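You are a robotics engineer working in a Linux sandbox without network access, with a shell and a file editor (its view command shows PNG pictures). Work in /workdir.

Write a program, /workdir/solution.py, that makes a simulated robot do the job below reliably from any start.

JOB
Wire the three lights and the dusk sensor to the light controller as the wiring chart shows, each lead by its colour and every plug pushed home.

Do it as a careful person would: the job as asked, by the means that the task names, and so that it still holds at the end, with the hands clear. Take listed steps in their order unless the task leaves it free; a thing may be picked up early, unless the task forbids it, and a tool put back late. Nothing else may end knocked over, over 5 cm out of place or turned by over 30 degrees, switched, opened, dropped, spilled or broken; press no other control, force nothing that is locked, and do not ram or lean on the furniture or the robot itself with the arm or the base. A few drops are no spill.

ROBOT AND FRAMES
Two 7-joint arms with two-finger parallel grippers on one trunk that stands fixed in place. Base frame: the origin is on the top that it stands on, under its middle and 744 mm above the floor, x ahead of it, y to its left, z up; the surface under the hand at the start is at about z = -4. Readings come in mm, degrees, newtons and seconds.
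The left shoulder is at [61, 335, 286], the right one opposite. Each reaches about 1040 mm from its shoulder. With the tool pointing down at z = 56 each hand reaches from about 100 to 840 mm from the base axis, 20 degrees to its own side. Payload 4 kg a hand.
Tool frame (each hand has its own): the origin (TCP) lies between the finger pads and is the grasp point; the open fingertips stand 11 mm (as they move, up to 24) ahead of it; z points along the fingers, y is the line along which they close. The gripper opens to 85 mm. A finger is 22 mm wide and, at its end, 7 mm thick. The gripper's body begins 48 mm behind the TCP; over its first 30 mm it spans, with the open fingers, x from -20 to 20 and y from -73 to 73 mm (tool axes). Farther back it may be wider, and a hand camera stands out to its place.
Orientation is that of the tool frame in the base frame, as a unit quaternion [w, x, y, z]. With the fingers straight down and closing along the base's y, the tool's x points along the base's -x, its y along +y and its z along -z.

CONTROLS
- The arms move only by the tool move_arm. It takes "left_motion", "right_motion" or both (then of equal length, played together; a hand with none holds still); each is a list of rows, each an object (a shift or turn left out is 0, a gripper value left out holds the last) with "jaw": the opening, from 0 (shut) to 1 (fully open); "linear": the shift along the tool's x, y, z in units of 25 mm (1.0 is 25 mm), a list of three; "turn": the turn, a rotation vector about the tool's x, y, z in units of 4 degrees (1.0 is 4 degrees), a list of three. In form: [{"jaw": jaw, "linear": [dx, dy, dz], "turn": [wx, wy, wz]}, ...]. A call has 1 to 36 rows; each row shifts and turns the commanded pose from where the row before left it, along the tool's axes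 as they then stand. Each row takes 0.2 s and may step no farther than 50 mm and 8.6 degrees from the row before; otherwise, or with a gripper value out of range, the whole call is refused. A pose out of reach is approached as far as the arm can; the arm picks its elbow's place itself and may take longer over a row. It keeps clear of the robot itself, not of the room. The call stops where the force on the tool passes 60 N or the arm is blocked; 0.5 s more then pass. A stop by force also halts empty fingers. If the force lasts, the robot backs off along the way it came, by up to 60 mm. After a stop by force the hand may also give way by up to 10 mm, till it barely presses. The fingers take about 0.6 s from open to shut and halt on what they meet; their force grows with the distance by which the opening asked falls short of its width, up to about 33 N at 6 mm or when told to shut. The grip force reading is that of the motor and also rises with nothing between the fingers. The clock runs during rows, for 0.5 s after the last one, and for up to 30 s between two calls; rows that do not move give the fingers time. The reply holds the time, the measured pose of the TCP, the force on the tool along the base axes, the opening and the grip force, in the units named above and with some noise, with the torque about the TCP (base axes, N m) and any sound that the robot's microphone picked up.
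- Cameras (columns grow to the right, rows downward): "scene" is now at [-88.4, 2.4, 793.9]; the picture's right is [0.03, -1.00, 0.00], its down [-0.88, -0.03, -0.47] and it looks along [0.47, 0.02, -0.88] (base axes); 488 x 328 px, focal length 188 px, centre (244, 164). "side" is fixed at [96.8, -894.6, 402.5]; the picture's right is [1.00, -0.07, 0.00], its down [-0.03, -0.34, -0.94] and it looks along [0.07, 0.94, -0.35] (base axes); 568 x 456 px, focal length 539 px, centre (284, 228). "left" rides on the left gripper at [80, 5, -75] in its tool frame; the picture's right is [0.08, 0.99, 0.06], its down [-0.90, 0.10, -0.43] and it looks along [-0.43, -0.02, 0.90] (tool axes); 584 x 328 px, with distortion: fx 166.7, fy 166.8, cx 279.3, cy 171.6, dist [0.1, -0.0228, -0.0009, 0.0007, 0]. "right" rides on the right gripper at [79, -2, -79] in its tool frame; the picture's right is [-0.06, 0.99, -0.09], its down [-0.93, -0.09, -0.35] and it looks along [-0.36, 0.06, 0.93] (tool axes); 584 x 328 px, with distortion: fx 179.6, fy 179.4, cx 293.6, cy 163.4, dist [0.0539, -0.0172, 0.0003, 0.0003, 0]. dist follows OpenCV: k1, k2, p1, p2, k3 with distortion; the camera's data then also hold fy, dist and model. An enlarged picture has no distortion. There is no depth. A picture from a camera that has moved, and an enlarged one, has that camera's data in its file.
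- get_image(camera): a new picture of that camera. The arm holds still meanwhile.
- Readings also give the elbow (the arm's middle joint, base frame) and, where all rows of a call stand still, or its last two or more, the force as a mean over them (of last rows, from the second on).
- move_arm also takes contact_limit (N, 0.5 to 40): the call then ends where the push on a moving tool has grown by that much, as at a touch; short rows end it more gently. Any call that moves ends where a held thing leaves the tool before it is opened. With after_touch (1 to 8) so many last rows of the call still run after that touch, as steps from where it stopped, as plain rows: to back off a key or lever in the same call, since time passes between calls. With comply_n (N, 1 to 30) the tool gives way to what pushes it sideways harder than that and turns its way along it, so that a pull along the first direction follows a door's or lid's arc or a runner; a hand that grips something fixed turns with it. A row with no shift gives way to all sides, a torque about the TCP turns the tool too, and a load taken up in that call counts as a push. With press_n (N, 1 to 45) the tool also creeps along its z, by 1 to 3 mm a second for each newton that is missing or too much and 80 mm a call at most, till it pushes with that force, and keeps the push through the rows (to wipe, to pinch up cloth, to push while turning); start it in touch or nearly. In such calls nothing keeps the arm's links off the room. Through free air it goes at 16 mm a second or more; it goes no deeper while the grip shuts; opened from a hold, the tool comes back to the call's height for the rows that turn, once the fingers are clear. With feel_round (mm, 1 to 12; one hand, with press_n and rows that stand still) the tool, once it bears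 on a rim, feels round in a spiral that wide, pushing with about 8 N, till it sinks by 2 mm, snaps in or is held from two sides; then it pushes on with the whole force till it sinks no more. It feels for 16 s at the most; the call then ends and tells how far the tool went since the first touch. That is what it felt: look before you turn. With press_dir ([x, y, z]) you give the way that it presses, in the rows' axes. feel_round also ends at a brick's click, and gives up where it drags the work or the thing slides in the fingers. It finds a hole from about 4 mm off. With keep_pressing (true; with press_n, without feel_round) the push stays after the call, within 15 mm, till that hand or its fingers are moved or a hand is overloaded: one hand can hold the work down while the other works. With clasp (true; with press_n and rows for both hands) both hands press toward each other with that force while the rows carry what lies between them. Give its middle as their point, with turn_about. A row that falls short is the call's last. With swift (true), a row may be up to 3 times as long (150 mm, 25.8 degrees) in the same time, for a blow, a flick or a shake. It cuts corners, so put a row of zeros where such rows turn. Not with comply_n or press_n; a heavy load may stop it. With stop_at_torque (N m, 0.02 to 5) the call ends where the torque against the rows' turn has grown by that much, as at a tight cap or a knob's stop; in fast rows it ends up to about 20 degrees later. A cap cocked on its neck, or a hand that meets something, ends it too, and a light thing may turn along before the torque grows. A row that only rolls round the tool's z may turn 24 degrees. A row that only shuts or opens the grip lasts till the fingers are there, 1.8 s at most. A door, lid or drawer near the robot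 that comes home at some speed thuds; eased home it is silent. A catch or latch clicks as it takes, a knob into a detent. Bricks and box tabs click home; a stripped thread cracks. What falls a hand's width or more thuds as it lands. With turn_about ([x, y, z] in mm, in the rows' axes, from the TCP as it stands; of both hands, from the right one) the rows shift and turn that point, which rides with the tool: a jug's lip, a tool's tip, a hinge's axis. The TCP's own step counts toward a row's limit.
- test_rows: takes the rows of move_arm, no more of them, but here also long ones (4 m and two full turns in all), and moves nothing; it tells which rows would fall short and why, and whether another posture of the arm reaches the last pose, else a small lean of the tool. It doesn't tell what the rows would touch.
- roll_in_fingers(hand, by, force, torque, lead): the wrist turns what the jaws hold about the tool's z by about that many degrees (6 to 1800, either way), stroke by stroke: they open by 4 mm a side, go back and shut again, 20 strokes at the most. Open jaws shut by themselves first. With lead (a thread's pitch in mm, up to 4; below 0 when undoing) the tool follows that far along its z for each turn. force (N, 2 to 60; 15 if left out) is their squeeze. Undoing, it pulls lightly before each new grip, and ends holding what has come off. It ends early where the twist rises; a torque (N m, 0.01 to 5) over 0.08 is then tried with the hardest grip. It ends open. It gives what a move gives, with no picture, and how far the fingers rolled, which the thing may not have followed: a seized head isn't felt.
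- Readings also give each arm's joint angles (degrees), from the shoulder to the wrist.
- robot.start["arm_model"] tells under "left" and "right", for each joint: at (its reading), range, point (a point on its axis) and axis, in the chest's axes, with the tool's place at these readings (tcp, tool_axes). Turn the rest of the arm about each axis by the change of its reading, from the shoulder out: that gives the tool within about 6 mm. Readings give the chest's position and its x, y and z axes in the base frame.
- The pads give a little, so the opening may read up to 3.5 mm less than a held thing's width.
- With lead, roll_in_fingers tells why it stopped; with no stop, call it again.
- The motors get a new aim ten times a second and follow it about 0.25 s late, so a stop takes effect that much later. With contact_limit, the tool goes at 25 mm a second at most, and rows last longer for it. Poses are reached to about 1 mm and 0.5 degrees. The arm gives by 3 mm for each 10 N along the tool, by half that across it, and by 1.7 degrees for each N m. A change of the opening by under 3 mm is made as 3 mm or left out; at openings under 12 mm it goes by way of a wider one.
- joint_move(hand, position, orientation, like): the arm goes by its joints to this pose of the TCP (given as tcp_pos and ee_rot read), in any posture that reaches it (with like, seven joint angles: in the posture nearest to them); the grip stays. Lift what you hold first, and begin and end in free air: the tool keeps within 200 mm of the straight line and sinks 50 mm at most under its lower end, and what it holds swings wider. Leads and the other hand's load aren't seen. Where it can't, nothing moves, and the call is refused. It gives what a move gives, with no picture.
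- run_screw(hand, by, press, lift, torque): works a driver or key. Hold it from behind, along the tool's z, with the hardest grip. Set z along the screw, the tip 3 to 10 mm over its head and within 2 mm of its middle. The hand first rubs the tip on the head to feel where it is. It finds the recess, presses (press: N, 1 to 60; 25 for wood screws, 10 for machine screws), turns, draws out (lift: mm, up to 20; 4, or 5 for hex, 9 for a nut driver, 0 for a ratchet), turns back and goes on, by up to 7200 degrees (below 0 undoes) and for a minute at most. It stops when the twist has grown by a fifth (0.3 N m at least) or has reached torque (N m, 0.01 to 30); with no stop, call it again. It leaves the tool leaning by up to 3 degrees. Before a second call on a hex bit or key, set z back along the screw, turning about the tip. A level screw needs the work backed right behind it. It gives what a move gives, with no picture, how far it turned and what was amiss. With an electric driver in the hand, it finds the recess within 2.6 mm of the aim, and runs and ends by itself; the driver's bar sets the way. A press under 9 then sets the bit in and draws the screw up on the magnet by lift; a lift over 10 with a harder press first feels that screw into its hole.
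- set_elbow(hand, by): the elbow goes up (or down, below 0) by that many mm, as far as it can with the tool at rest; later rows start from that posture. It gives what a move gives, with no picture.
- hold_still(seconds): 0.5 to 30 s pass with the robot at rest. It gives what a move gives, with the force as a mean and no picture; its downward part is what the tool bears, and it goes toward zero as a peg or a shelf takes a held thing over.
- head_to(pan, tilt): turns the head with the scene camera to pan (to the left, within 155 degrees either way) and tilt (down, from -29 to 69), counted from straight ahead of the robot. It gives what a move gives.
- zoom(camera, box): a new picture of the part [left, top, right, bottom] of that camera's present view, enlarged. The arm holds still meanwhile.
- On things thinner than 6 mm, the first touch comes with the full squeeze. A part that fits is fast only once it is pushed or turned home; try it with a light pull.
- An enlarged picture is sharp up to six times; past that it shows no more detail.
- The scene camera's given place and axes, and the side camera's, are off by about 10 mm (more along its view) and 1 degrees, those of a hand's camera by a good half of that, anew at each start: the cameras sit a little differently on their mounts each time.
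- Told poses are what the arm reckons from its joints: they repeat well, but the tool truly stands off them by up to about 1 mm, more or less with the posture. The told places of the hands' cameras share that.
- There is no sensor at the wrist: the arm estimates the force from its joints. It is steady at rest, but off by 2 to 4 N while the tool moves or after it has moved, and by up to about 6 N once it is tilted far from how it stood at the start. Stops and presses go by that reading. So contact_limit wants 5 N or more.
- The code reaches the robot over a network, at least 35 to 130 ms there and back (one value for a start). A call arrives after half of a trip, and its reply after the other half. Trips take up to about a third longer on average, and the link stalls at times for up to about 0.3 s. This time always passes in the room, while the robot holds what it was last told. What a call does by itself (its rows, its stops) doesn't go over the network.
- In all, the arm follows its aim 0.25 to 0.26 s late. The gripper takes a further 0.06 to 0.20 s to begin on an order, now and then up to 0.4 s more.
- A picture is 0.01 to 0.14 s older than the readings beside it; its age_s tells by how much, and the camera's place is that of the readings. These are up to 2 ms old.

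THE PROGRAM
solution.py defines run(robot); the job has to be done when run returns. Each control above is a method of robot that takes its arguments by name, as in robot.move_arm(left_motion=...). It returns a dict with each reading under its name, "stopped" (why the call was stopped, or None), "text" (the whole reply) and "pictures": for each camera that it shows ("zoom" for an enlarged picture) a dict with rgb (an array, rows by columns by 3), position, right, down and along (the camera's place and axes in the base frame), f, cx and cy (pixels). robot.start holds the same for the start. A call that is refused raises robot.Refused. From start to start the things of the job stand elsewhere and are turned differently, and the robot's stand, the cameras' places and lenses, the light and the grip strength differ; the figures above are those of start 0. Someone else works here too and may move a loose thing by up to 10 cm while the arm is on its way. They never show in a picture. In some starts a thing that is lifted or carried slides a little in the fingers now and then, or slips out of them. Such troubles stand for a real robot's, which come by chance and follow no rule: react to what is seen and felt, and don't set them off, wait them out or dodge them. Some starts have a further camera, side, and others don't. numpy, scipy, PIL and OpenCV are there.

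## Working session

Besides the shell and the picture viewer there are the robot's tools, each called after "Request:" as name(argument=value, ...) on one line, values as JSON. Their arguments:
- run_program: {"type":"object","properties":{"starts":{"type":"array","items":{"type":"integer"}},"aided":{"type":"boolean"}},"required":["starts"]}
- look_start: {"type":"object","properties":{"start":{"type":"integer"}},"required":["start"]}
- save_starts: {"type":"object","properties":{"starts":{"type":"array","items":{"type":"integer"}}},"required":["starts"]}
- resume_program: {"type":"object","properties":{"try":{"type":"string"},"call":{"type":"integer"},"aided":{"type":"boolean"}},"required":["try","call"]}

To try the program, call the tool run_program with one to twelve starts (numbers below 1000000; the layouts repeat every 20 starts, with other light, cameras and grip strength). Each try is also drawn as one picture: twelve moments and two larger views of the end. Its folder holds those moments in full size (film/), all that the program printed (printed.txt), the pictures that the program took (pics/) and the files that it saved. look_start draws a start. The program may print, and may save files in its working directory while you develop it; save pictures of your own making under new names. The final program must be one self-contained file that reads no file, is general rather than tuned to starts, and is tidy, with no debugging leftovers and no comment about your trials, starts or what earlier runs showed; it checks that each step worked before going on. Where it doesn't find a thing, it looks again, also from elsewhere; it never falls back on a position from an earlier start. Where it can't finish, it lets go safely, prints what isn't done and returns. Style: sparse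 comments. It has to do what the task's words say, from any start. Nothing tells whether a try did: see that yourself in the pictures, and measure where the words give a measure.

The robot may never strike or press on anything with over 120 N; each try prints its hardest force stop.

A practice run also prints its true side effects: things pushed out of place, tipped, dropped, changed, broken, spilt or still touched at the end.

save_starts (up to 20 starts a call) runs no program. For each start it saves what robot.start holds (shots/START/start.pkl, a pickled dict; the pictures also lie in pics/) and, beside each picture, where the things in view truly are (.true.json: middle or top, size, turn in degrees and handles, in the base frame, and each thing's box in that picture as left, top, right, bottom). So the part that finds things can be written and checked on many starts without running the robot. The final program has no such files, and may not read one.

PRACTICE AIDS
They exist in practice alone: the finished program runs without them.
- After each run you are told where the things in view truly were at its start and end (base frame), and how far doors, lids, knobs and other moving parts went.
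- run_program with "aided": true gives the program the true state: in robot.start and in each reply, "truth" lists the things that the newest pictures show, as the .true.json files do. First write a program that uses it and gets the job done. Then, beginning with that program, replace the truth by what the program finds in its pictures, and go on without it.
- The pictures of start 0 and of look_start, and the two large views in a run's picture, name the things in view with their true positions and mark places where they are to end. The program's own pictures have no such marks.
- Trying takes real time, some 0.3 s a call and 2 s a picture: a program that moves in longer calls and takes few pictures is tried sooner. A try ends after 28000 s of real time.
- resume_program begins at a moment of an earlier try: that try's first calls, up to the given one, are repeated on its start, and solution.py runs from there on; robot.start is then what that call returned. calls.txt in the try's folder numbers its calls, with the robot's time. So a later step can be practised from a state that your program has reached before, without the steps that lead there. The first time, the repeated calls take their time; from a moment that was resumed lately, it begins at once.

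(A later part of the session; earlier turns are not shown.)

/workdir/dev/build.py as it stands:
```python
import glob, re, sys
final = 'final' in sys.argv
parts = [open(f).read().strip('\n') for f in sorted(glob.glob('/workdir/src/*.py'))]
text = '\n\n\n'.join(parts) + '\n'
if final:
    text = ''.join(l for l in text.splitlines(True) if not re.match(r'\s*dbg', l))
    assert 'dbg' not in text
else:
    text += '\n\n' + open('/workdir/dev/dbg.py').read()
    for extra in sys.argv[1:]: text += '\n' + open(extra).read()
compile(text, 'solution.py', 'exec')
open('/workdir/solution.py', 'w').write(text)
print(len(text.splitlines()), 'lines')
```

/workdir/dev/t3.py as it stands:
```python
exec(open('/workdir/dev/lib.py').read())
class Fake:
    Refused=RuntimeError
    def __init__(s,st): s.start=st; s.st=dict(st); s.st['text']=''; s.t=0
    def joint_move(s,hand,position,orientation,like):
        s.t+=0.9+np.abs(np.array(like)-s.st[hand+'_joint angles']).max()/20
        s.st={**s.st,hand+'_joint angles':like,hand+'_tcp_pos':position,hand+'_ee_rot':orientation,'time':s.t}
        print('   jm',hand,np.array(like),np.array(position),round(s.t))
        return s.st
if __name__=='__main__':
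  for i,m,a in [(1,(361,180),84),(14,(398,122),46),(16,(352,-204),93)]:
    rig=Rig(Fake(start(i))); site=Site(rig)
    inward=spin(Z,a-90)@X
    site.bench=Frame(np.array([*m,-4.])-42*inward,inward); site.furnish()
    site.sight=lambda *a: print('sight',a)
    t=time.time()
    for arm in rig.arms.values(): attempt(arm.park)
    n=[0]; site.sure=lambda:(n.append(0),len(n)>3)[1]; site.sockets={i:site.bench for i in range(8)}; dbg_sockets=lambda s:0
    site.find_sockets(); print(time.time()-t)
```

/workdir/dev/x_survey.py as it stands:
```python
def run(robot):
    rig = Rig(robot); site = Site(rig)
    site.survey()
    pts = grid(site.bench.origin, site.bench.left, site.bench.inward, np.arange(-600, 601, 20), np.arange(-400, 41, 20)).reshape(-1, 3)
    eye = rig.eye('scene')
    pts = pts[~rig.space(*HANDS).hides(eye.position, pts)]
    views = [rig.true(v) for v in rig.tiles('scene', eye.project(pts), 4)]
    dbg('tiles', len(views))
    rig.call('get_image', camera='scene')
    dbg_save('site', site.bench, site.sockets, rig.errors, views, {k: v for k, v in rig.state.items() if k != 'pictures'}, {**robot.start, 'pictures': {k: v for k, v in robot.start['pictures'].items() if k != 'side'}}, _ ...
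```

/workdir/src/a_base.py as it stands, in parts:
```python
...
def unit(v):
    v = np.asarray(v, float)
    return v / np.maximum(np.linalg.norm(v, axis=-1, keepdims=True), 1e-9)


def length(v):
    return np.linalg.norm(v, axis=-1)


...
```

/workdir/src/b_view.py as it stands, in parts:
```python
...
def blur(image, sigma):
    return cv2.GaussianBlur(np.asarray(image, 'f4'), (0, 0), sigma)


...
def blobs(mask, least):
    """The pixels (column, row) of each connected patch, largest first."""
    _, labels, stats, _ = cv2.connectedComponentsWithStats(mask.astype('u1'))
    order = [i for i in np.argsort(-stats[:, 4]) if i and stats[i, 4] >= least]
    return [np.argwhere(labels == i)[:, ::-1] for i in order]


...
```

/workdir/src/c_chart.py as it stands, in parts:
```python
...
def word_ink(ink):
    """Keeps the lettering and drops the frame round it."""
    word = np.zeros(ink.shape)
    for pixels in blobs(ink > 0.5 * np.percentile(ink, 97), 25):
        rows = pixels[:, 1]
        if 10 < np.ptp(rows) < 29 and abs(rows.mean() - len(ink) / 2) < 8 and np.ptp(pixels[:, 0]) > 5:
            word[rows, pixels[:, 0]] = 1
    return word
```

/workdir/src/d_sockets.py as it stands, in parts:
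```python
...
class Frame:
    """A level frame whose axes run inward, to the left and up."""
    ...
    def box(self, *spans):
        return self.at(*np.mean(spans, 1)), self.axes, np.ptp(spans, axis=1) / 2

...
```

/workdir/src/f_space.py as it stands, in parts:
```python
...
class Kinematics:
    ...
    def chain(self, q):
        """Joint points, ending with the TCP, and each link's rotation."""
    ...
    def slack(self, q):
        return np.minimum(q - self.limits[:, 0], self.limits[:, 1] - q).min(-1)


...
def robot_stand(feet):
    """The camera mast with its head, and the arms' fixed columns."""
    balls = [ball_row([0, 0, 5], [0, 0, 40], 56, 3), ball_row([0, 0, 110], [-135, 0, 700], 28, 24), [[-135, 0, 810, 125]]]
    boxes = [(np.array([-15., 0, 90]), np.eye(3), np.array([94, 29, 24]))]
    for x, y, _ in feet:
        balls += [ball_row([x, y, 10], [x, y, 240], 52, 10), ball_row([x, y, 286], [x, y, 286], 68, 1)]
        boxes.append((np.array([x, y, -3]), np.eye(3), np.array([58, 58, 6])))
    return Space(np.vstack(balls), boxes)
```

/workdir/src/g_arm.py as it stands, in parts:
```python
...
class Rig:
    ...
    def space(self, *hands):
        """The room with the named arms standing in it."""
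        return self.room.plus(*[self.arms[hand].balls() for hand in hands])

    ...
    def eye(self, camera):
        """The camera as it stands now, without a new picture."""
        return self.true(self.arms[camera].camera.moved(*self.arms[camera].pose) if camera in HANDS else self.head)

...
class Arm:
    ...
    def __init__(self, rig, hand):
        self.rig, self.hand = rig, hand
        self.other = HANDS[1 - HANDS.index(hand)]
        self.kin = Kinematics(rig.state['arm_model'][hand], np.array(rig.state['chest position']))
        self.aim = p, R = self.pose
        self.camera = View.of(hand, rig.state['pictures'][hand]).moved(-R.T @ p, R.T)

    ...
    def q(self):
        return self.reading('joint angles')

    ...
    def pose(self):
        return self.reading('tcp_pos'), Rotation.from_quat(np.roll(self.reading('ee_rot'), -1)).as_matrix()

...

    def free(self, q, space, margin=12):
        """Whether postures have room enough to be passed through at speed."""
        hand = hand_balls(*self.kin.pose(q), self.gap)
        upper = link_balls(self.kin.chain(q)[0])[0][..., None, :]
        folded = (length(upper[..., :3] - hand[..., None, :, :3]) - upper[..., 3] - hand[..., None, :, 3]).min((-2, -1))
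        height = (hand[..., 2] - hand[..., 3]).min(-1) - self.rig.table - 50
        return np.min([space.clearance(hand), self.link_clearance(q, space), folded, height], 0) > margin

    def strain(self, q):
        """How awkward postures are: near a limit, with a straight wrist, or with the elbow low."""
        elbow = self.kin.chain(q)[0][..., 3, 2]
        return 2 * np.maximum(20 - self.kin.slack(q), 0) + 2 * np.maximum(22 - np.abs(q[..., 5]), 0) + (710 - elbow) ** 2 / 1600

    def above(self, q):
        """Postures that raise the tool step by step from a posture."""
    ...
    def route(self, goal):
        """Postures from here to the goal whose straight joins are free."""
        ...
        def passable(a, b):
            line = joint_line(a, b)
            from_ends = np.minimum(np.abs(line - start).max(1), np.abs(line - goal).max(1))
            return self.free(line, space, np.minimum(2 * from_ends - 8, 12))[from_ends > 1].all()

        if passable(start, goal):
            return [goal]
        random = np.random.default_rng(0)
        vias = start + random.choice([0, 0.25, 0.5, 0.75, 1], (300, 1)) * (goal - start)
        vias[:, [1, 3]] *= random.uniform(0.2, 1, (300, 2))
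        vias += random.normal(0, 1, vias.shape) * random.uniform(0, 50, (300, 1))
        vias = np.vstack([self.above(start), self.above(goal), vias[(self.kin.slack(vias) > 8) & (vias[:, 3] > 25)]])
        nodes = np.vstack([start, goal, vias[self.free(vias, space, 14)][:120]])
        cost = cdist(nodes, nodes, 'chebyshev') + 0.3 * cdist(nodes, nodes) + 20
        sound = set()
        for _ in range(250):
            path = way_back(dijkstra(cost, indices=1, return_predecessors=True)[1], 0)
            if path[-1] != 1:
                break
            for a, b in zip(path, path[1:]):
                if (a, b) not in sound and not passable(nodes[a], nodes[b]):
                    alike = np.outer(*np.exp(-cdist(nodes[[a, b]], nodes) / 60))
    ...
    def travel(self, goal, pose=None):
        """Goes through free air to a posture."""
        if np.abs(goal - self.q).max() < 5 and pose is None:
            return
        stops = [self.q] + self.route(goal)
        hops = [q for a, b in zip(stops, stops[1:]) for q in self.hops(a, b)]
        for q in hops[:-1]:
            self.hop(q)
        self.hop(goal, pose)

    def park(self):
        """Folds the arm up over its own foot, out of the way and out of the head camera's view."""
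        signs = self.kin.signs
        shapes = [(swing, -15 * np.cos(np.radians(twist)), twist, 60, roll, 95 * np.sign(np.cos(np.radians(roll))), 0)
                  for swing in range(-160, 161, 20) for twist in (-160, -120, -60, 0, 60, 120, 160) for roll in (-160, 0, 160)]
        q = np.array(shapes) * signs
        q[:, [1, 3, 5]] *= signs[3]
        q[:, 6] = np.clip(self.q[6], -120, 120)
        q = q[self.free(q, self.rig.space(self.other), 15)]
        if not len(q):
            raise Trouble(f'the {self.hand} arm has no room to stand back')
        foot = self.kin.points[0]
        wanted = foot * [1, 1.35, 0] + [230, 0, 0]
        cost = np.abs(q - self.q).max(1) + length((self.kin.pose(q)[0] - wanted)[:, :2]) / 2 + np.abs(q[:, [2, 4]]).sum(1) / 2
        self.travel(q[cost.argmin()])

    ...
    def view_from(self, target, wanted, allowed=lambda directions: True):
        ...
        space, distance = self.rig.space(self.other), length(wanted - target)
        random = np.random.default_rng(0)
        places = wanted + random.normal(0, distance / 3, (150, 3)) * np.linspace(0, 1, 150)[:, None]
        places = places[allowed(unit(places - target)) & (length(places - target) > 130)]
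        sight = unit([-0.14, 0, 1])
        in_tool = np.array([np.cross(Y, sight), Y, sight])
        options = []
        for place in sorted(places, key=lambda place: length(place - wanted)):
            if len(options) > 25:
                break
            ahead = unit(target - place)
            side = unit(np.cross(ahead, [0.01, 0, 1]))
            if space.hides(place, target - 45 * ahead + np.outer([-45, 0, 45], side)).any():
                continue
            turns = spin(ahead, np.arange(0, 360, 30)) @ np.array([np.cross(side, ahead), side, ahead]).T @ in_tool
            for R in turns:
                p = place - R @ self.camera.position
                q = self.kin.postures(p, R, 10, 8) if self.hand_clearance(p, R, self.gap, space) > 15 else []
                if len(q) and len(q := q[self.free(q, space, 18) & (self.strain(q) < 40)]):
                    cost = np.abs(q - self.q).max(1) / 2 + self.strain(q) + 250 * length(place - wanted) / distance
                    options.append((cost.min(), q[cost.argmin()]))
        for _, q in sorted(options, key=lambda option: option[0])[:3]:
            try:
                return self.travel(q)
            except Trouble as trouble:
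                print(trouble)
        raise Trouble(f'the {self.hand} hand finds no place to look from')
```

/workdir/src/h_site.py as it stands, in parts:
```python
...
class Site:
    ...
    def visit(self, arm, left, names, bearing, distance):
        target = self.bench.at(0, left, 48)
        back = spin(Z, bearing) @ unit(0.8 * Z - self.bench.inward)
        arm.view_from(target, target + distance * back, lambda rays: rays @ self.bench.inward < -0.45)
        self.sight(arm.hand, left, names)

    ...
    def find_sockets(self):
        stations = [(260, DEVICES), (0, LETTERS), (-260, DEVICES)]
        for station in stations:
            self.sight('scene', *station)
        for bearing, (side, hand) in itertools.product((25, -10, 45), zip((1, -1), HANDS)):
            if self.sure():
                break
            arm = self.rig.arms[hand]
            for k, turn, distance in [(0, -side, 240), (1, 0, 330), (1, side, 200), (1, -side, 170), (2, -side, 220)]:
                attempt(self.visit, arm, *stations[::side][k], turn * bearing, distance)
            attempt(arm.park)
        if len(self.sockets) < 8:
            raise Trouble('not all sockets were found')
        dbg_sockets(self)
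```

```bash
cd /workdir && python3 - <<'EOF'
s=open('/workdir/src/g_arm.py').read()
s=s.replace('''        """How awkward postures are: near a limit, with a straight wrist, or with the elbow low."""
        elbow = self.kin.chain(q)[0][..., 3, 2]
        return 2 * np.maximum(20 - self.kin.slack(q), 0) + 2 * np.maximum(22 - np.abs(q[..., 5]), 0) + (710 - elbow) ** 2 / 1600''',
'''        """How awkward postures are: near a limit, with a straight wrist, twisted, or with the elbow low."""
        bends = np.abs(np.moveaxis(q, -1, 0))
        excess = [2 * (20 - self.kin.slack(q)), 2 * (22 - bends[5]), 1.5 * (bends[2] - 75), 0.7 * (bends[4] - 110)]
        return np.maximum(excess, 0).sum(0) + (710 - self.kin.chain(q)[0][..., 3, 2]) ** 2 / 1600''')
s=s.replace("vias = np.vstack([self.above(start), self.above(goal), vias","vias = np.vstack([*self.trail[-8:], self.above(start), self.above(goal), vias")
s=s.replace("        self.aim = p, R = self.pose\n","        self.trail = []\n        self.aim = p, R = self.pose\n")
s=s.replace("        stops = [self.q] + self.route(goal)\n","        stops = [self.q] + self.route(goal)\n        self.trail += stops\n")
s=s.replace("for twist in (-160, -120, -60, 0, 60, 120, 160) for roll in (-160, 0, 160)]","for twist in (-60, 0, 60)]").replace("twist, 60, roll, 95 * np.sign(np.cos(np.radians(roll))), 0)","twist, 60, 0, 95, 0)")
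s=s.replace(" + np.abs(q[:, [2, 4]]).sum(1) / 2"," + np.abs(q[:, 2]) / 2")
open('/workdir/src/g_arm.py','w').write(s)
s=open('/workdir/src/f_space.py').read()
s=s.replace("    boxes = [(np.array([-15., 0, 90]), np.eye(3), np.array([94, 29, 24]))]\n","    base = Frame(np.zeros(3), X)\n    boxes = [base.box((-109, 79), (-29, 29), (66, 114)), base.box((-700, -110), (-20, 20), (0, 560))]\n")
s=s.replace("boxes.append((np.array([x, y, -3]), np.eye(3), np.array([58, 58, 6])))","boxes.append(base.box((x - 58, x + 58), (y - 58, y + 58), (-9, 3)))")
open('/workdir/src/f_space.py','w').write(s)
s=open('/workdir/src/c_chart.py').read()
s=s.replace("    word = np.zeros(ink.shape)\n    for pixels in blobs(ink > 0.5 * np.percentile(ink, 97), 25):","    word, ink = np.zeros(ink.shape), blur(ink, 0.8)\n    for pixels in blobs(ink > 0.55 * np.percentile(ink, 97), 25):")
open('/workdir/src/c_chart.py','w').write(s)
EOF
python3 dev/t3.py | grep -v '> joint' | grep -v scene | cut -c1-100; python3 dev/build.py dev/x_survey.py
```

```text
   jm left [ -20.  -15.    0.   60.    0.   95. -120.] [353.9 435.7 677.5] 3
   jm right [-20. -15.  -0.  60.  -0.  95. 120.] [ 353.8 -435.5  677.4] 7
   jm left [ -96.    28.7    5.8  136.   -51.4   61.1 -110.2] [231.5 529.8 152.3] 12
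sight ('left', 260, ('POST', 'STEP', 'SPOT', 'SENSOR'))
   jm left [-135.4  -32.9  -31.8  107.1  -57.2   48.9 -112.3] [236.1 727.8 561.2] 16
   jm left [ 10.4 -22.2 -30.8 121.7  39.   54.3  35.2] [373.6 245.4 412.1] 24
   jm left [ 74.   24.5 -65.3 136.5  43.7  86.1  71.7] [147.6 145.9 220.2] 28
sight ('left', 0, ('A', 'B', 'C', 'D'))
   jm left [134.   30.5  -4.  133.3  32.8  75.5   8.1] [107.6 159.3 196.7] 32
sight ('left', 0, ('A', 'B', 'C', 'D'))
the left hand finds no place to look from
   jm left [126.1 -80.   -1.1 126.2  32.3  70.3 -26.4] [146.8 193.8 474. ] 39
   jm left [ 77.7 -59.5  -9.4  75.9  52.3  83.7  14.8] [218.2 433.8 808.4] 42
   jm left [ 29.2 -39.  -17.6  25.6  72.4  97.2  56.1] [  8.8 607.3 949.9] 45
   jm left [ 51.6  -1.6 -26.9  66.   68.1  87.   64.5] [399.   59.7 747.7] 48
   jm left [ 74.   35.8 -36.3 106.4  63.9  76.8  73. ] [205.7 -94.9 189.8] 51
sight ('left', -260, ('POST', 'STEP', 'SPOT', 'SENSOR'))
   jm left [ 38.9  14.9 -20.3  81.6  42.5  90.2  72.8] [449.4 114.2 417.8] 54
   jm left [  3.7  -6.   -4.3  56.8  21.1 103.6  72.7] [391.4 388.1 639.9] 57
   jm left [-20. -15.   0.  60.   0.  95.  73.] [353.9 435.5 677.4] 59
   jm right [ 26.1 -91.4   3.6  80.5   0.3  88.3  31.1] [ -89.3 -429.4  651.6] 64
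   jm right [ 81.2 -58.1 -15.7  69.5   3.8  72.6 -21.2] [ -51.3 -309.1  834.9] 68
   jm right [136.3 -24.9 -35.   58.5   7.3  56.8 -73.5] [-300.8 -379.9  890.8] 71
   jm right [136.1   5.1 -32.2  91.6  20.9  73.8 -53.1] [-305.3 -143.9  383.1] 74
   jm right [136.   35.  -29.4 124.7  34.4  90.7 -32.8] [  11.4 -145.5  212.9] 76
sight ('right', -260, ('POST', 'STEP', 'SPOT', 'SENSOR'))
   jm right [130.6 -78.6 -18.5 115.7  32.1  84.4 -71.6] [ 122.4 -261.5  523.1] 83
   jm right [ 95.4 -77.8   5.1  91.4  52.5  51.6 -52.3] [ 308.7 -459.7  814.7] 86
   jm right [ 60.2 -77.   28.8  67.   72.9  18.8 -33.1] [ 117.2 -952.   875.8] 88
   jm right [ 66.7 -48.   14.2  71.7  69.2  36.1 -21.1] [ 311.2 -507.  1016.6] 91
   jm right [ 73.1 -18.9  -0.3  76.5  65.5  53.3  -9.2] [371.  -67.5 865.3] 93
   jm right [ 86.   39.2 -29.5  85.9  58.1  87.7  14.8] [157.5 164.8 240.1] 97
sight ('right', 0, ('A', 'B', 'C', 'D'))
   jm right [ 76.   43.4 -26.6  91.2  62.5  76.2  12.5] [249.7 159.5 170.1] 98
sight ('right', 0, ('A', 'B', 'C', 'D'))
   jm right [ 76.   43.  -22.3  98.5  68.3  68.3  10.4] [274.5 151.4 146.5] 100
sight ('right', 0, ('A', 'B', 'C', 'D'))
the right hand finds no place to look from
   jm right [31.8 13.9 -9.8 69.9 26.7 73.6 11.5] [547.4 -86.5 470.7] 103
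   jm right [-20.  -15.   -0.   60.   -0.   95.   10.4] [ 353.9 -435.5  677.5] 106
2.967276096343994
   jm left [ -20.  -15.    0.   60.    0.   95. -120.] [353.7 435.5 677.2] 3
   jm right [  0. -15.  -0.  60.  -0.  95. 120.] [ 372.2 -328.7  677.2] 6
   jm left [-56.   32.1 -24.7 111.2 -46.9  45.2 -93.8] [516.3 415.6 185.3] 10
sight ('left', 260, ('POST', 'STEP', 'SPOT', 'SENSOR'))
   jm left [ -76.    23.8  -13.1  135.8  -41.9   64.6 -118.4] [293.5 359.6 199.2] 12
sight ('left', 0, ('A', 'B', 'C', 'D'))
the left hand finds no place to look from
the left hand finds no place to look from
the left hand finds no place to look from
   jm left [ -20.   -15.     0.    60.     0.    95.  -118.4] [353.7 435.5 677.2] 17
   jm right [47.7  6.5 -1.8 66.5 12.2 92.2 73.9] [385.2 -49.2 502.7] 20
   jm right [96.  40.4 -0.6 88.9 23.8 89.9 26.5] [144.4  18.5 186.4] 23
sight ('right', -260, ('POST', 'STEP', 'SPOT', 'SENSOR'))
the right hand finds no place to look from
   jm right [86.6 33.  32.4 66.7  9.9 64.9 17.8] [410.5 188.7 345.5] 26
   jm right [77.1 25.5 65.3 44.4 -4.1 39.9  9.1] [641.8  63.1 789.8] 28
   jm right [86.  62.2 21.7 45.8 18.8 94.3 62.7] [341.2 181.9 168.3] 32
sight ('right', 0, ('A', 'B', 'C', 'D'))
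   jm right [76.  57.7  6.  57.7 28.9 84.9 55.8] [376.8 147.5 133.4] 34
sight ('right', 0, ('A', 'B', 'C', 'D'))
the right hand finds no place to look from
   jm right [ 20.  -15.   -0.   60.   -0.   95.   55.8] [ 352.9 -221.9  677.2] 38
1.5150578022003174
   jm left [ 12.9   2.7   0.9  32.4 -19.2  96.  130. ] [449.1 141.5 769.5] 2
   jm left [-60.   -7.5 -60.   60.    0.   95.  120. ] [432.4 287.6 605.4] 7
   jm right [ -20.  -15.   -0.   60.   -0.   95. -120.] [ 353.6 -435.8  677.5] 9
   jm left [-18.7  -6.4 -71.4  79.6  -4.8  87.8  80.1] [233.8  11.5 470.4] 12
   jm left [ 54.   32.  -78.7 136.8  59.5  88.9 -19.7] [185.8  87.2 210.8] 18
sight ('left', 260, ('POST', 'STEP', 'SPOT', 'SENSOR'))
   jm left [-18.7  -6.4 -71.4  79.6  -4.8  87.8  80.1] [233.8  11.5 470.4] 24
   jm left [ 84.   40.5 -33.4  84.7  61.5  88.5  16.3] [ 156.8 -180.8  242. ] 30
sight ('left', 0, ('A', 'B', 'C', 'D'))
   jm left [ 72.   39.9 -31.9  90.   65.2  77.6  20.4] [ 257.9 -175.9  214.9] 32
   jm left [ 74.   43.7 -28.4  92.9  67.4  73.   14.7] [ 257.9 -175.9  165.1] 33
sight ('left', 0, ('A', 'B', 'C', 'D'))
   jm left [ 74.   42.3 -25.2  98.9  71.9  66.4  13.9] [ 271.3 -171.4  153.6] 34
sight ('left', 0, ('A', 'B', 'C', 'D'))
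the left hand finds no place to look from
   jm left [  6.7   9.1 -44.1  70.9  36.2  80.5  14.6] [503.2 112.  522.3] 38
   jm left [-60.   -7.5 -60.   60.    0.   95.   13.9] [432.4 287.4 605.4] 43
   jm right [-53.2  14.6   8.9  82.1 -34.4  77.3 -90.6] [ 431.6 -651.1  395.3] 45
   jm right [-94.   44.6  15.2 128.7 -53.9  75.7 -63.3] [ 228.1 -550.7  134.2] 48
sight ('right', -260, ('POST', 'STEP', 'SPOT', 'SENSOR'))
   jm right [-64.4  15.4  22.3 111.9 -58.6  64.5 -19.6] [ 328.  -695.7  286.2] 52
   jm right [-34.8 -13.8  29.4  95.1 -63.3  53.3  24. ] [ 412.1 -631.2  672.3] 55
   jm right [-11.1 -10.7   6.  101.9 -39.2  63.2  44.7] [ 466.5 -274.1  478.8] 57
   jm right [ 12.6  -7.5 -17.4 108.7 -15.   73.1  65.4] [ 264.9 -119.   339. ] 59
   jm right [ 36.3  -4.4 -40.8 115.5   9.1  83.   86.2] [ 143.1 -165.   294. ] 61
   jm right [ 60.   -1.3 -64.3 122.3  33.3  92.9 106.9] [ 134.4 -154.1  332.8] 63
   jm right [ 76.   25.6 -65.7 134.7  40.4  88.1  68.7] [ 134.6 -154.   223. ] 66
sight ('right', 0, ('A', 'B', 'C', 'D'))
the right hand finds no place to look from
the right hand finds no place to look from
   jm right [ 83.1 -80.4 -47.6 125.6  38.5  81.8  25.2] [  81.5 -310.7  519.3] 72
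   jm right [ 70.2  -1.  -18.1 118.6  51.7  73.   32.2] [297.7 -74.9 357.2] 77
   jm right [ 76.   45.4 -37.1  99.4  65.9  85.1  97.4] [205.7 109.3 159.7] 81
sight ('right', 260, ('POST', 'STEP', 'SPOT', 'SENSOR'))
   jm right [ 40.5   8.2 -26.7  67.9  28.6  94.1 109.9] [362.8 -24.1 506.3] 84
   jm right [  5.  -29.1 -16.3  36.5  -8.8 103.1 122.3] [ 139.8 -169.4  842. ] 87
   jm right [-20.  -15.   -0.   60.   -0.   95.   97.4] [ 353.6 -435.8  677.5] 89
2.8036327362060547
991 lines
```

```bash
cd /workdir && python3 - <<'EOF'
s=open('/workdir/src/g_arm.py').read()
s=s.replace('''    def free(self, q, space, margin=12):
        """Whether postures have room enough to be passed through at speed."""''','''    def leeway(self, q, space):
        """The room that postures have when they are passed through at speed."""''')
s=s.replace("folded, height], 0) > margin","folded, height], 0)")
s=s.replace("return self.free(line, space, np.minimum(2 * from_ends - 8, 12))[from_ends > 1].all()","return (self.leeway(line, space) > np.minimum(2 * from_ends - 8, 12))[from_ends > 1].all()")
s=s.replace('''        vias[:, [1, 3]] *= random.uniform(0.2, 1, (300, 2))
        vias += random.normal(0, 1, vias.shape) * random.uniform(0, 50, (300, 1))
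''','''        vias[:, [1, 3]] = random.uniform([-25, 45], [35, 125], (300, 2))
        vias += random.normal(0, 1, vias.shape) * random.uniform(0, 40, (300, 1)) * [1, 0, 1, 0, 1, 1, 1]
''').replace("vias[(self.kin.slack(vias) > 8) & (vias[:, 3] > 25)]","vias[self.kin.slack(vias) > 8]")
s=s.replace("vias[self.free(vias, space, 14)][:120]])","vias[self.leeway(vias, space) > 14][:140]])\n        places = self.kin.pose(nodes)[0]")
s=s.replace("+ 0.3 * cdist(nodes, nodes) + 20","+ 0.3 * cdist(nodes, nodes) + 0.1 * cdist(places, places) + 20")
s=s.replace("q = q[self.free(q, self.rig.space(self.other), 15)]","q = q[self.leeway(q, self.rig.space(self.other)) > 15]")
s=s.replace('''                if len(q) and len(q := q[self.free(q, space, 18) & (self.strain(q) < 40)]):
                    cost = np.abs(q - self.q).max(1) / 2 + self.strain(q) + 250 * length(place - wanted) / distance
''','''                if len(q) and len(q := q[(self.leeway(q, space) > 18) & (self.strain(q) < 40)]):
                    cost = (np.abs(q - self.q).max(1) / 2 + 2 * self.strain(q) + 200 * length(place - wanted) / distance
                            - 2 * np.minimum(self.leeway(q, self.rig.stand), 50))
''').replace("if len(options) > 25:","if len(options) > 40:")
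open('/workdir/src/g_arm.py','w').write(s)
s=open('/workdir/src/h_site.py').read()
s=s.replace("unit(0.8 * Z - self.bench.inward)","unit(1.1 * Z - self.bench.inward)").replace("[(0, -side, 240), (1, 0, 330), (1, side, 200), (1, -side, 170), (2, -side, 220)]","[(0, -side, 280), (1, 0, 360), (1, side, 220), (1, -side, 180), (2, -side, 250)]")
open('/workdir/src/h_site.py','w').write(s)
EOF
python3 dev/t3.py | grep -v '> joint' | grep -v scene | cut -c1-100 | awk '/jm/{printf "%s ", $NF; next}{print substr($0,1,30)}' | tr '\n' ';'; python3 dev/build.py dev/x_survey.py
```

```text
3 7 12 sight ('left', 260, ('POST', ';15 17 sight ('left', 0, ('A', 'B', ';22 26 30 34 37 sight ('left', 0, ('A', 'B', ';the left hand finds no place t;41 47 52 sight ('left', -260, ('POST', ;56 60 63 66 69 71 74 sight ('right', -260, ('POST',;77 80 84 87 90 sight ('right', 0, ('A', 'B', ;92 sight ('right', 0, ('A', 'B', ;the right hand finds no place ;the right hand finds no place ;95 98 3.55534029006958;3 6 10 sight ('left', 260, ('POST', ';12 sight ('left', 0, ('A', 'B', ';the left hand finds no place t;the left hand finds no place t;the left hand finds no place t;17 the right hand finds no place ;the right hand finds no place ;the right hand finds no place ;21 25 sight ('right', 0, ('A', 'B', ;the right hand finds no place ;30 1.1060352325439453;2 7 9 14 sight ('left', 260, ('POST', ';16 22 sight ('left', 0, ('A', 'B', ';24 27 sight ('left', 0, ('A', 'B', ';29 sight ('left', 0, ('A', 'B', ';the left hand finds no place t;33 38 43 sight ('right', -260, ('POST',;45 47 50 sight ('right', 0, ('A', 'B', ;the right arm finds no free wa;the right arm finds no free wa;the right hand finds no place ;the right hand finds no place ;the right hand finds no place ;52 55 57 60 5.22522497177124;993 lines
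```

Request:
run_program(starts=[201,205,207,209,211,213,214,215,217,218], aided=true)

```text
start 201: the program ran to its end; ended at 127 s after 72 calls; force stops 0; side effects: none; picture: runs/011_start201/film.png
truly, at the start (base frame, mm): red lead middle [278.0, 320.0, -1.0]; red plug middle [177.0, 568.0, 4.0], turned 22.0 degrees; red plug middle [272.0, 56.0, 4.0], turned 148.0 degrees; blue lead middle [122.0, 243.0, -1.0]; blue plug middle [126.0, 506.0, 4.0], turned -82.0 degrees; blue plug middle [68.0, -19.0, 4.0], turned -120.0 degrees; yellow lead middle [186.0, 138.0, -1.0]; yellow plug middle [172.0, 404.0, 4.0], turned -75.0 degrees; yellow plug middle [91.0, -86.0, 4.0], turned -179.0 degrees; white lead middle [247.0, 190.0, -1.0]; white plug middle [296.0, 414.0, 4.0], turned -55.0 degrees; white plug middle [204.0, -67.0, 4.0], turned 84.0 degrees; wiring chart middle [566.0, 160.0, 134.0], turned -93.0 degrees
truly, at the end (base frame, mm): red lead middle [278.0, 320.0, -1.0]; red plug middle [177.0, 568.0, 4.0], turned 22.0 degrees; red plug middle [272.0, 56.0, 4.0], turned 148.0 degrees; blue lead middle [122.0, 243.0, -1.0]; blue plug middle [126.0, 506.0, 4.0], turned -82.0 degrees; blue plug middle [68.0, -19.0, 4.0], turned -120.0 degrees; yellow lead middle [186.0, 138.0, -1.0]; yellow plug middle [172.0, 404.0, 4.0], turned -75.0 degrees; yellow plug middle [91.0, -86.0, 4.0], turned -179.0 degrees; white lead middle [247.0, 190.0, -1.0]; white plug middle [296.0, 414.0, 4.0], turned -55.0 degrees; white plug middle [204.0, -67.0, 4.0], turned 84.0 degrees

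start 205: the program ran to its end; ended at 62 s after 49 calls; force stops 0; side effects: none; picture: runs/011_start205/film.png
truly, at the start (base frame, mm): red lead middle [183.0, 65.0, -3.0]; red plug middle [151.0, 330.0, 2.0], turned 19.0 degrees; red plug middle [193.0, -192.0, 2.0], turned -46.0 degrees; blue lead middle [-51.0, 3.0, -4.0]; blue plug middle [33.0, 217.0, 2.0], turned -111.0 degrees; blue plug middle [12.0, -254.0, 2.0], turned -57.0 degrees; yellow lead middle [205.0, 174.0, -3.0]; yellow plug middle [249.0, 444.0, 2.0], turned -24.0 degrees; yellow plug middle [123.0, -80.0, 2.0], turned -161.0 degrees; white lead middle [239.0, -87.0, -3.0]; white plug middle [222.0, 177.0, 2.0], turned -89.0 degrees; white plug middle [277.0, -349.0, 2.0], turned -99.0 degrees; wiring chart middle [539.0, -111.0, 127.0], turned -89.0 degrees; lamp carton middle [573.0, 514.0, 40.0], turned -127.0 degrees
truly, at the end (base frame, mm): red lead middle [183.0, 65.0, -3.0]; red plug middle [151.0, 330.0, 2.0], turned 19.0 degrees; red plug middle [193.0, -192.0, 2.0], turned -46.0 degrees; blue lead middle [-51.0, 3.0, -4.0]; blue plug middle [33.0, 217.0, 2.0], turned -111.0 degrees; blue plug middle [12.0, -254.0, 2.0], turned -57.0 degrees; yellow lead middle [205.0, 174.0, -3.0]; yellow plug middle [249.0, 444.0, 2.0], turned -24.0 degrees; yellow plug middle [123.0, -80.0, 2.0], turned -161.0 degrees; white lead middle [239.0, -87.0, -3.0]; white plug middle [222.0, 177.0, 2.0], turned -89.0 degrees; white plug middle [277.0, -349.0, 2.0], turned -99.0 degrees

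start 207: the program ran to its end; ended at 79 s after 62 calls; force stops 0; side effects: none; picture: runs/011_start207/film.png
truly, at the start (base frame, mm): red lead middle [308.0, 285.0, 0.0]; red plug middle [518.0, 452.0, 5.0], turned -101.0 degrees; red plug middle [84.0, 161.0, 5.0], turned 61.0 degrees; blue lead middle [245.0, 355.0, -1.0]; blue plug middle [324.0, 586.0, 5.0], turned -110.0 degrees; blue plug middle [27.0, 232.0, 5.0], turned -130.0 degrees; yellow lead middle [328.0, 378.0, -1.0]; yellow plug middle [464.0, 599.0, 5.0], turned -105.0 degrees; yellow plug middle [143.0, 190.0, 5.0], turned -168.0 degrees; white lead middle [306.0, 215.0, -1.0]; white plug middle [481.0, 402.0, 5.0], turned -138.0 degrees; white plug middle [120.0, 61.0, 5.0], turned -142.0 degrees; wiring chart middle [466.0, -28.0, 135.0], turned -136.0 degrees
truly, at the end (base frame, mm): red lead middle [308.0, 285.0, 0.0]; red plug middle [518.0, 452.0, 5.0], turned -101.0 degrees; red plug middle [84.0, 161.0, 5.0], turned 61.0 degrees; blue lead middle [245.0, 355.0, -1.0]; blue plug middle [324.0, 586.0, 5.0], turned -110.0 degrees; blue plug middle [27.0, 232.0, 5.0], turned -130.0 degrees; yellow lead middle [328.0, 378.0, -1.0]; yellow plug middle [464.0, 599.0, 5.0], turned -105.0 degrees; yellow plug middle [143.0, 190.0, 5.0], turned -168.0 degrees; white lead middle [306.0, 215.0, -1.0]; white plug middle [481.0, 402.0, 5.0], turned -138.0 degrees; white plug middle [120.0, 61.0, 5.0], turned -142.0 degrees

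start 209: the program ran to its end; ended at 134 s after 82 calls; force stops 0; side effects: none; picture: runs/011_start209/film.png
truly, at the start (base frame, mm): red lead middle [226.0, 241.0, 1.0]; red plug middle [169.0, 508.0, 6.0], turned -74.0 degrees; red plug middle [282.0, -26.0, 6.0], turned -74.0 degrees; blue lead middle [67.0, -6.0, 1.0]; blue plug middle [23.0, 252.0, 6.0], turned -79.0 degrees; blue plug middle [104.0, -255.0, 6.0], turned -79.0 degrees; yellow lead middle [193.0, 236.0, 2.0]; yellow plug middle [267.0, 481.0, 6.0], turned 162.0 degrees; yellow plug middle [180.0, -35.0, 6.0], turned -27.0 degrees; white lead middle [214.0, 132.0, 2.0]; white plug middle [270.0, 385.0, 6.0], turned -109.0 degrees; white plug middle [229.0, -138.0, 6.0], turned -115.0 degrees; wiring chart middle [546.0, 141.0, 135.0], turned -80.0 degrees; lamp carton middle [587.0, 618.0, 43.0], turned -92.0 degrees
truly, at the end (base frame, mm): red lead middle [226.0, 241.0, 1.0]; red plug middle [169.0, 508.0, 6.0], turned -74.0 degrees; red plug middle [282.0, -26.0, 6.0], turned -74.0 degrees; blue lead middle [67.0, -6.0, 1.0]; blue plug middle [23.0, 252.0, 6.0], turned -79.0 degrees; blue plug middle [104.0, -255.0, 6.0], turned -79.0 degrees; yellow lead middle [193.0, 236.0, 2.0]; yellow plug middle [267.0, 481.0, 6.0], turned 162.0 degrees; yellow plug middle [180.0, -35.0, 6.0], turned -27.0 degrees; white lead middle [214.0, 132.0, 2.0]; white plug middle [270.0, 385.0, 6.0], turned -109.0 degrees; white plug middle [229.0, -138.0, 6.0], turned -115.0 degrees

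start 211: the program ran to its end; ended at 24 s after 30 calls; force stops 0; side effects: none; picture: runs/011_start211/film.png
truly, at the start (base frame, mm): red lead middle [269.0, -61.0, -5.0]; red plug middle [228.0, 204.0, 0.0], turned -72.0 degrees; red plug middle [275.0, -326.0, 0.0], turned 115.0 degrees; blue lead middle [124.0, -294.0, -5.0]; blue plug middle [61.0, -30.0, 0.0], turned 145.0 degrees; blue plug middle [163.0, -562.0, 0.0], turned -58.0 degrees; yellow lead middle [162.0, -109.0, -5.0]; yellow plug middle [123.0, 140.0, 0.0], turned -72.0 degrees; yellow plug middle [164.0, -376.0, 0.0], turned -102.0 degrees; white lead middle [180.0, -185.0, -5.0]; white plug middle [201.0, 79.0, 0.0], turned -100.0 degrees; white plug middle [212.0, -451.0, 0.0], turned -69.0 degrees; wiring chart middle [543.0, -114.0, 117.0], turned -87.0 degrees; tie carton middle [638.0, -666.0, 57.0], turned 149.0 degrees
truly, at the end (base frame, mm): red lead middle [269.0, -61.0, -5.0]; red plug middle [228.0, 204.0, 0.0], turned -72.0 degrees; red plug middle [275.0, -326.0, 0.0], turned 115.0 degrees; blue lead middle [124.0, -294.0, -5.0]; blue plug middle [61.0, -30.0, 0.0], turned 145.0 degrees; blue plug middle [163.0, -562.0, 0.0], turned -58.0 degrees; yellow lead middle [162.0, -109.0, -5.0]; yellow plug middle [123.0, 140.0, 0.0], turned -72.0 degrees; yellow plug middle [164.0, -376.0, 0.0], turned -102.0 degrees; white lead middle [180.0, -185.0, -5.0]; white plug middle [201.0, 79.0, 0.0], turned -100.0 degrees; white plug middle [212.0, -451.0, 0.0], turned -69.0 degrees

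start 213: the program ran to its end; ended at 62 s after 53 calls; force stops 0; side effects: none; picture: runs/011_start213/film.png
truly, at the start (base frame, mm): red lead middle [193.0, 282.0, -4.0]; red plug middle [249.0, 546.0, 2.0], turned -86.0 degrees; red plug middle [174.0, 10.0, 2.0], turned -81.0 degrees; blue lead middle [119.0, 54.0, -4.0]; blue plug middle [123.0, 300.0, 2.0], turned -175.0 degrees; blue plug middle [148.0, -209.0, 2.0], turned -90.0 degrees; yellow lead middle [151.0, 212.0, -4.0]; yellow plug middle [146.0, 487.0, 2.0], turned -84.0 degrees; yellow plug middle [159.0, -63.0, 2.0], turned -122.0 degrees; white lead middle [236.0, 177.0, -4.0]; white plug middle [300.0, 418.0, 2.0], turned -131.0 degrees; white plug middle [273.0, -87.0, 2.0], turned -68.0 degrees; wiring chart middle [583.0, 104.0, 131.0], turned -95.0 degrees; lamp carton middle [634.0, 624.0, 36.0], turned -58.0 degrees
truly, at the end (base frame, mm): red lead middle [193.0, 282.0, -4.0]; red plug middle [249.0, 546.0, 2.0], turned -86.0 degrees; red plug middle [174.0, 10.0, 2.0], turned -81.0 degrees; blue lead middle [119.0, 54.0, -4.0]; blue plug middle [123.0, 300.0, 2.0], turned -175.0 degrees; blue plug middle [148.0, -209.0, 2.0], turned -90.0 degrees; yellow lead middle [151.0, 212.0, -4.0]; yellow plug middle [146.0, 487.0, 2.0], turned -84.0 degrees; yellow plug middle [159.0, -63.0, 2.0], turned -122.0 degrees; white lead middle [236.0, 177.0, -4.0]; white plug middle [300.0, 418.0, 2.0], turned -131.0 degrees; white plug middle [273.0, -87.0, 2.0], turned -68.0 degrees

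start 214: the program ran to its end; ended at 59 s after 51 calls; force stops 0; side effects: none; picture: runs/011_start214/film.png
truly, at the start (base frame, mm): red lead middle [315.0, 265.0, -3.0]; red plug middle [510.0, 460.0, 3.0], turned -130.0 degrees; red plug middle [120.0, 71.0, 3.0], turned -126.0 degrees; blue lead middle [208.0, 321.0, -3.0]; blue plug middle [366.0, 508.0, 3.0], turned -127.0 degrees; blue plug middle [-43.0, 232.0, 3.0], turned -161.0 degrees; yellow lead middle [182.0, 202.0, -3.0]; yellow plug middle [370.0, 399.0, 3.0], turned -168.0 degrees; yellow plug middle [-30.0, 92.0, 3.0], turned -177.0 degrees; white lead middle [301.0, 161.0, -2.0]; white plug middle [477.0, 369.0, 3.0], turned -147.0 degrees; white plug middle [112.0, -25.0, 3.0], turned -128.0 degrees; wiring chart middle [608.0, 53.0, 135.0], turned -135.0 degrees
truly, at the end (base frame, mm): red lead middle [315.0, 265.0, -3.0]; red plug middle [510.0, 460.0, 3.0], turned -130.0 degrees; red plug middle [120.0, 71.0, 3.0], turned -126.0 degrees; blue lead middle [208.0, 321.0, -3.0]; blue plug middle [366.0, 508.0, 3.0], turned -127.0 degrees; blue plug middle [-43.0, 232.0, 3.0], turned -161.0 degrees; yellow lead middle [182.0, 202.0, -3.0]; yellow plug middle [370.0, 399.0, 3.0], turned -168.0 degrees; yellow plug middle [-30.0, 92.0, 3.0], turned -177.0 degrees; white lead middle [301.0, 161.0, -2.0]; white plug middle [477.0, 369.0, 3.0], turned -147.0 degrees; white plug middle [112.0, -25.0, 3.0], turned -128.0 degrees

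start 215: the program crashed; ended at 28 s after 23 calls; force stops 0; side effects: none; picture: runs/011_start215/film.png
truly, at the start (base frame, mm): red lead middle [399.0, 324.0, 2.0]; red plug middle [570.0, 530.0, 6.0], turned -78.0 degrees; red plug middle [235.0, 112.0, 6.0], turned -122.0 degrees; blue lead middle [135.0, 171.0, 1.0]; blue plug middle [322.0, 353.0, 6.0], turned -155.0 degrees; blue plug middle [-109.0, 83.0, 6.0], turned -147.0 degrees; yellow lead middle [281.0, 247.0, 2.0]; yellow plug middle [446.0, 456.0, 6.0], turned -56.0 degrees; yellow plug middle [66.0, 85.0, 6.0], turned 176.0 degrees; white lead middle [337.0, 252.0, 1.0]; white plug middle [533.0, 442.0, 6.0], turned -137.0 degrees; white plug middle [141.0, 63.0, 6.0], turned -129.0 degrees; wiring chart middle [463.0, -40.0, 132.0], turned -141.0 degrees
truly, at the end (base frame, mm): red lead middle [399.0, 324.0, 2.0]; red plug middle [570.0, 530.0, 6.0], turned -78.0 degrees; red plug middle [235.0, 112.0, 6.0], turned -122.0 degrees; blue lead middle [135.0, 171.0, 1.0]; blue plug middle [322.0, 353.0, 6.0], turned -155.0 degrees; blue plug middle [-109.0, 83.0, 6.0], turned -147.0 degrees; yellow lead middle [281.0, 247.0, 2.0]; yellow plug middle [446.0, 456.0, 6.0], turned -56.0 degrees; yellow plug middle [66.0, 85.0, 6.0], turned 176.0 degrees; white lead middle [337.0, 252.0, 1.0]; white plug middle [533.0, 442.0, 6.0], turned -137.0 degrees; white plug middle [141.0, 63.0, 6.0], turned -129.0 degrees
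Traceback (most recent call last):
  File "solution.py", line 986, in run
    site.survey()
    ~~~~~~~~~~~^^
  File "solution.py", line 852, in survey
    self.find_sockets()
    ~~~~~~~~~~~~~~~~~^^
  File "solution.py", line 929, in find_sockets
    raise Trouble('not all sockets were found')
<run_path>.Trouble: not all sockets were found

start 217: the program ran to its end; ended at 73 s after 52 calls; force stops 0; side effects: none; picture: runs/011_start217/film.png
truly, at the start (base frame, mm): red lead middle [161.0, -102.0, 3.0]; red plug middle [192.0, 168.0, 7.0], turned -92.0 degrees; red plug middle [128.0, -371.0, 7.0], turned 168.0 degrees; blue lead middle [9.0, -295.0, 2.0]; blue plug middle [111.0, -72.0, 7.0], turned -136.0 degrees; blue plug middle [80.0, -520.0, 7.0], turned -50.0 degrees; yellow lead middle [183.0, -41.0, 2.0]; yellow plug middle [159.0, 231.0, 7.0], turned -18.0 degrees; yellow plug middle [175.0, -310.0, 9.0], turned 167.0 degrees; white lead middle [159.0, -181.0, 2.0]; white plug middle [127.0, 89.0, 7.0], turned 140.0 degrees; white plug middle [180.0, -452.0, 7.0], turned -87.0 degrees; wiring chart middle [502.0, -221.0, 125.0], turned -92.0 degrees
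truly, at the end (base frame, mm): red lead middle [161.0, -102.0, 3.0]; red plug middle [192.0, 168.0, 7.0], turned -92.0 degrees; red plug middle [128.0, -371.0, 7.0], turned 168.0 degrees; blue lead middle [9.0, -295.0, 2.0]; blue plug middle [111.0, -72.0, 7.0], turned -136.0 degrees; blue plug middle [80.0, -520.0, 7.0], turned -50.0 degrees; yellow lead middle [183.0, -41.0, 2.0]; yellow plug middle [159.0, 231.0, 7.0], turned -18.0 degrees; yellow plug middle [175.0, -310.0, 9.0], turned 167.0 degrees; white lead middle [159.0, -181.0, 2.0]; white plug middle [127.0, 89.0, 7.0], turned 140.0 degrees; white plug middle [180.0, -452.0, 7.0], turned -87.0 degrees

start 218: the program ran to its end; ended at 74 s after 53 calls; force stops 0; side effects: none; picture: runs/011_start218/film.png
truly, at the start (base frame, mm): red lead middle [192.0, 153.0, -3.0]; red plug middle [129.0, 410.0, 0.0], turned 62.0 degrees; red plug middle [219.0, -113.0, 0.0], turned -65.0 degrees; blue lead middle [52.0, 4.0, -5.0]; blue plug middle [38.0, 254.0, 0.0], turned -93.0 degrees; blue plug middle [16.0, -244.0, 0.0], turned -104.0 degrees; yellow lead middle [207.0, 155.0, 0.0]; yellow plug middle [249.0, 420.0, 0.0], turned -162.0 degrees; yellow plug middle [141.0, -101.0, 0.0], turned -119.0 degrees; white lead middle [205.0, 44.0, -2.0]; white plug middle [258.0, 310.0, 0.0], turned 160.0 degrees; white plug middle [177.0, -226.0, 0.0], turned -155.0 degrees; wiring chart middle [531.0, 120.0, 132.0], turned -95.0 degrees; lamp carton middle [606.0, 570.0, 38.0], turned -96.0 degrees
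truly, at the end (base frame, mm): red lead middle [192.0, 153.0, -3.0]; red plug middle [129.0, 410.0, 0.0], turned 62.0 degrees; red plug middle [219.0, -113.0, 0.0], turned -65.0 degrees; blue lead middle [52.0, 4.0, -5.0]; blue plug middle [38.0, 254.0, 0.0], turned -93.0 degrees; blue plug middle [16.0, -244.0, 0.0], turned -104.0 degrees; yellow lead middle [207.0, 155.0, 0.0]; yellow plug middle [249.0, 420.0, 0.0], turned -162.0 degrees; yellow plug middle [141.0, -101.0, 0.0], turned -119.0 degrees; white lead middle [205.0, 44.0, -2.0]; white plug middle [258.0, 310.0, 0.0], turned 160.0 degrees; white plug middle [177.0, -226.0, 0.0], turned -155.0 degrees
```

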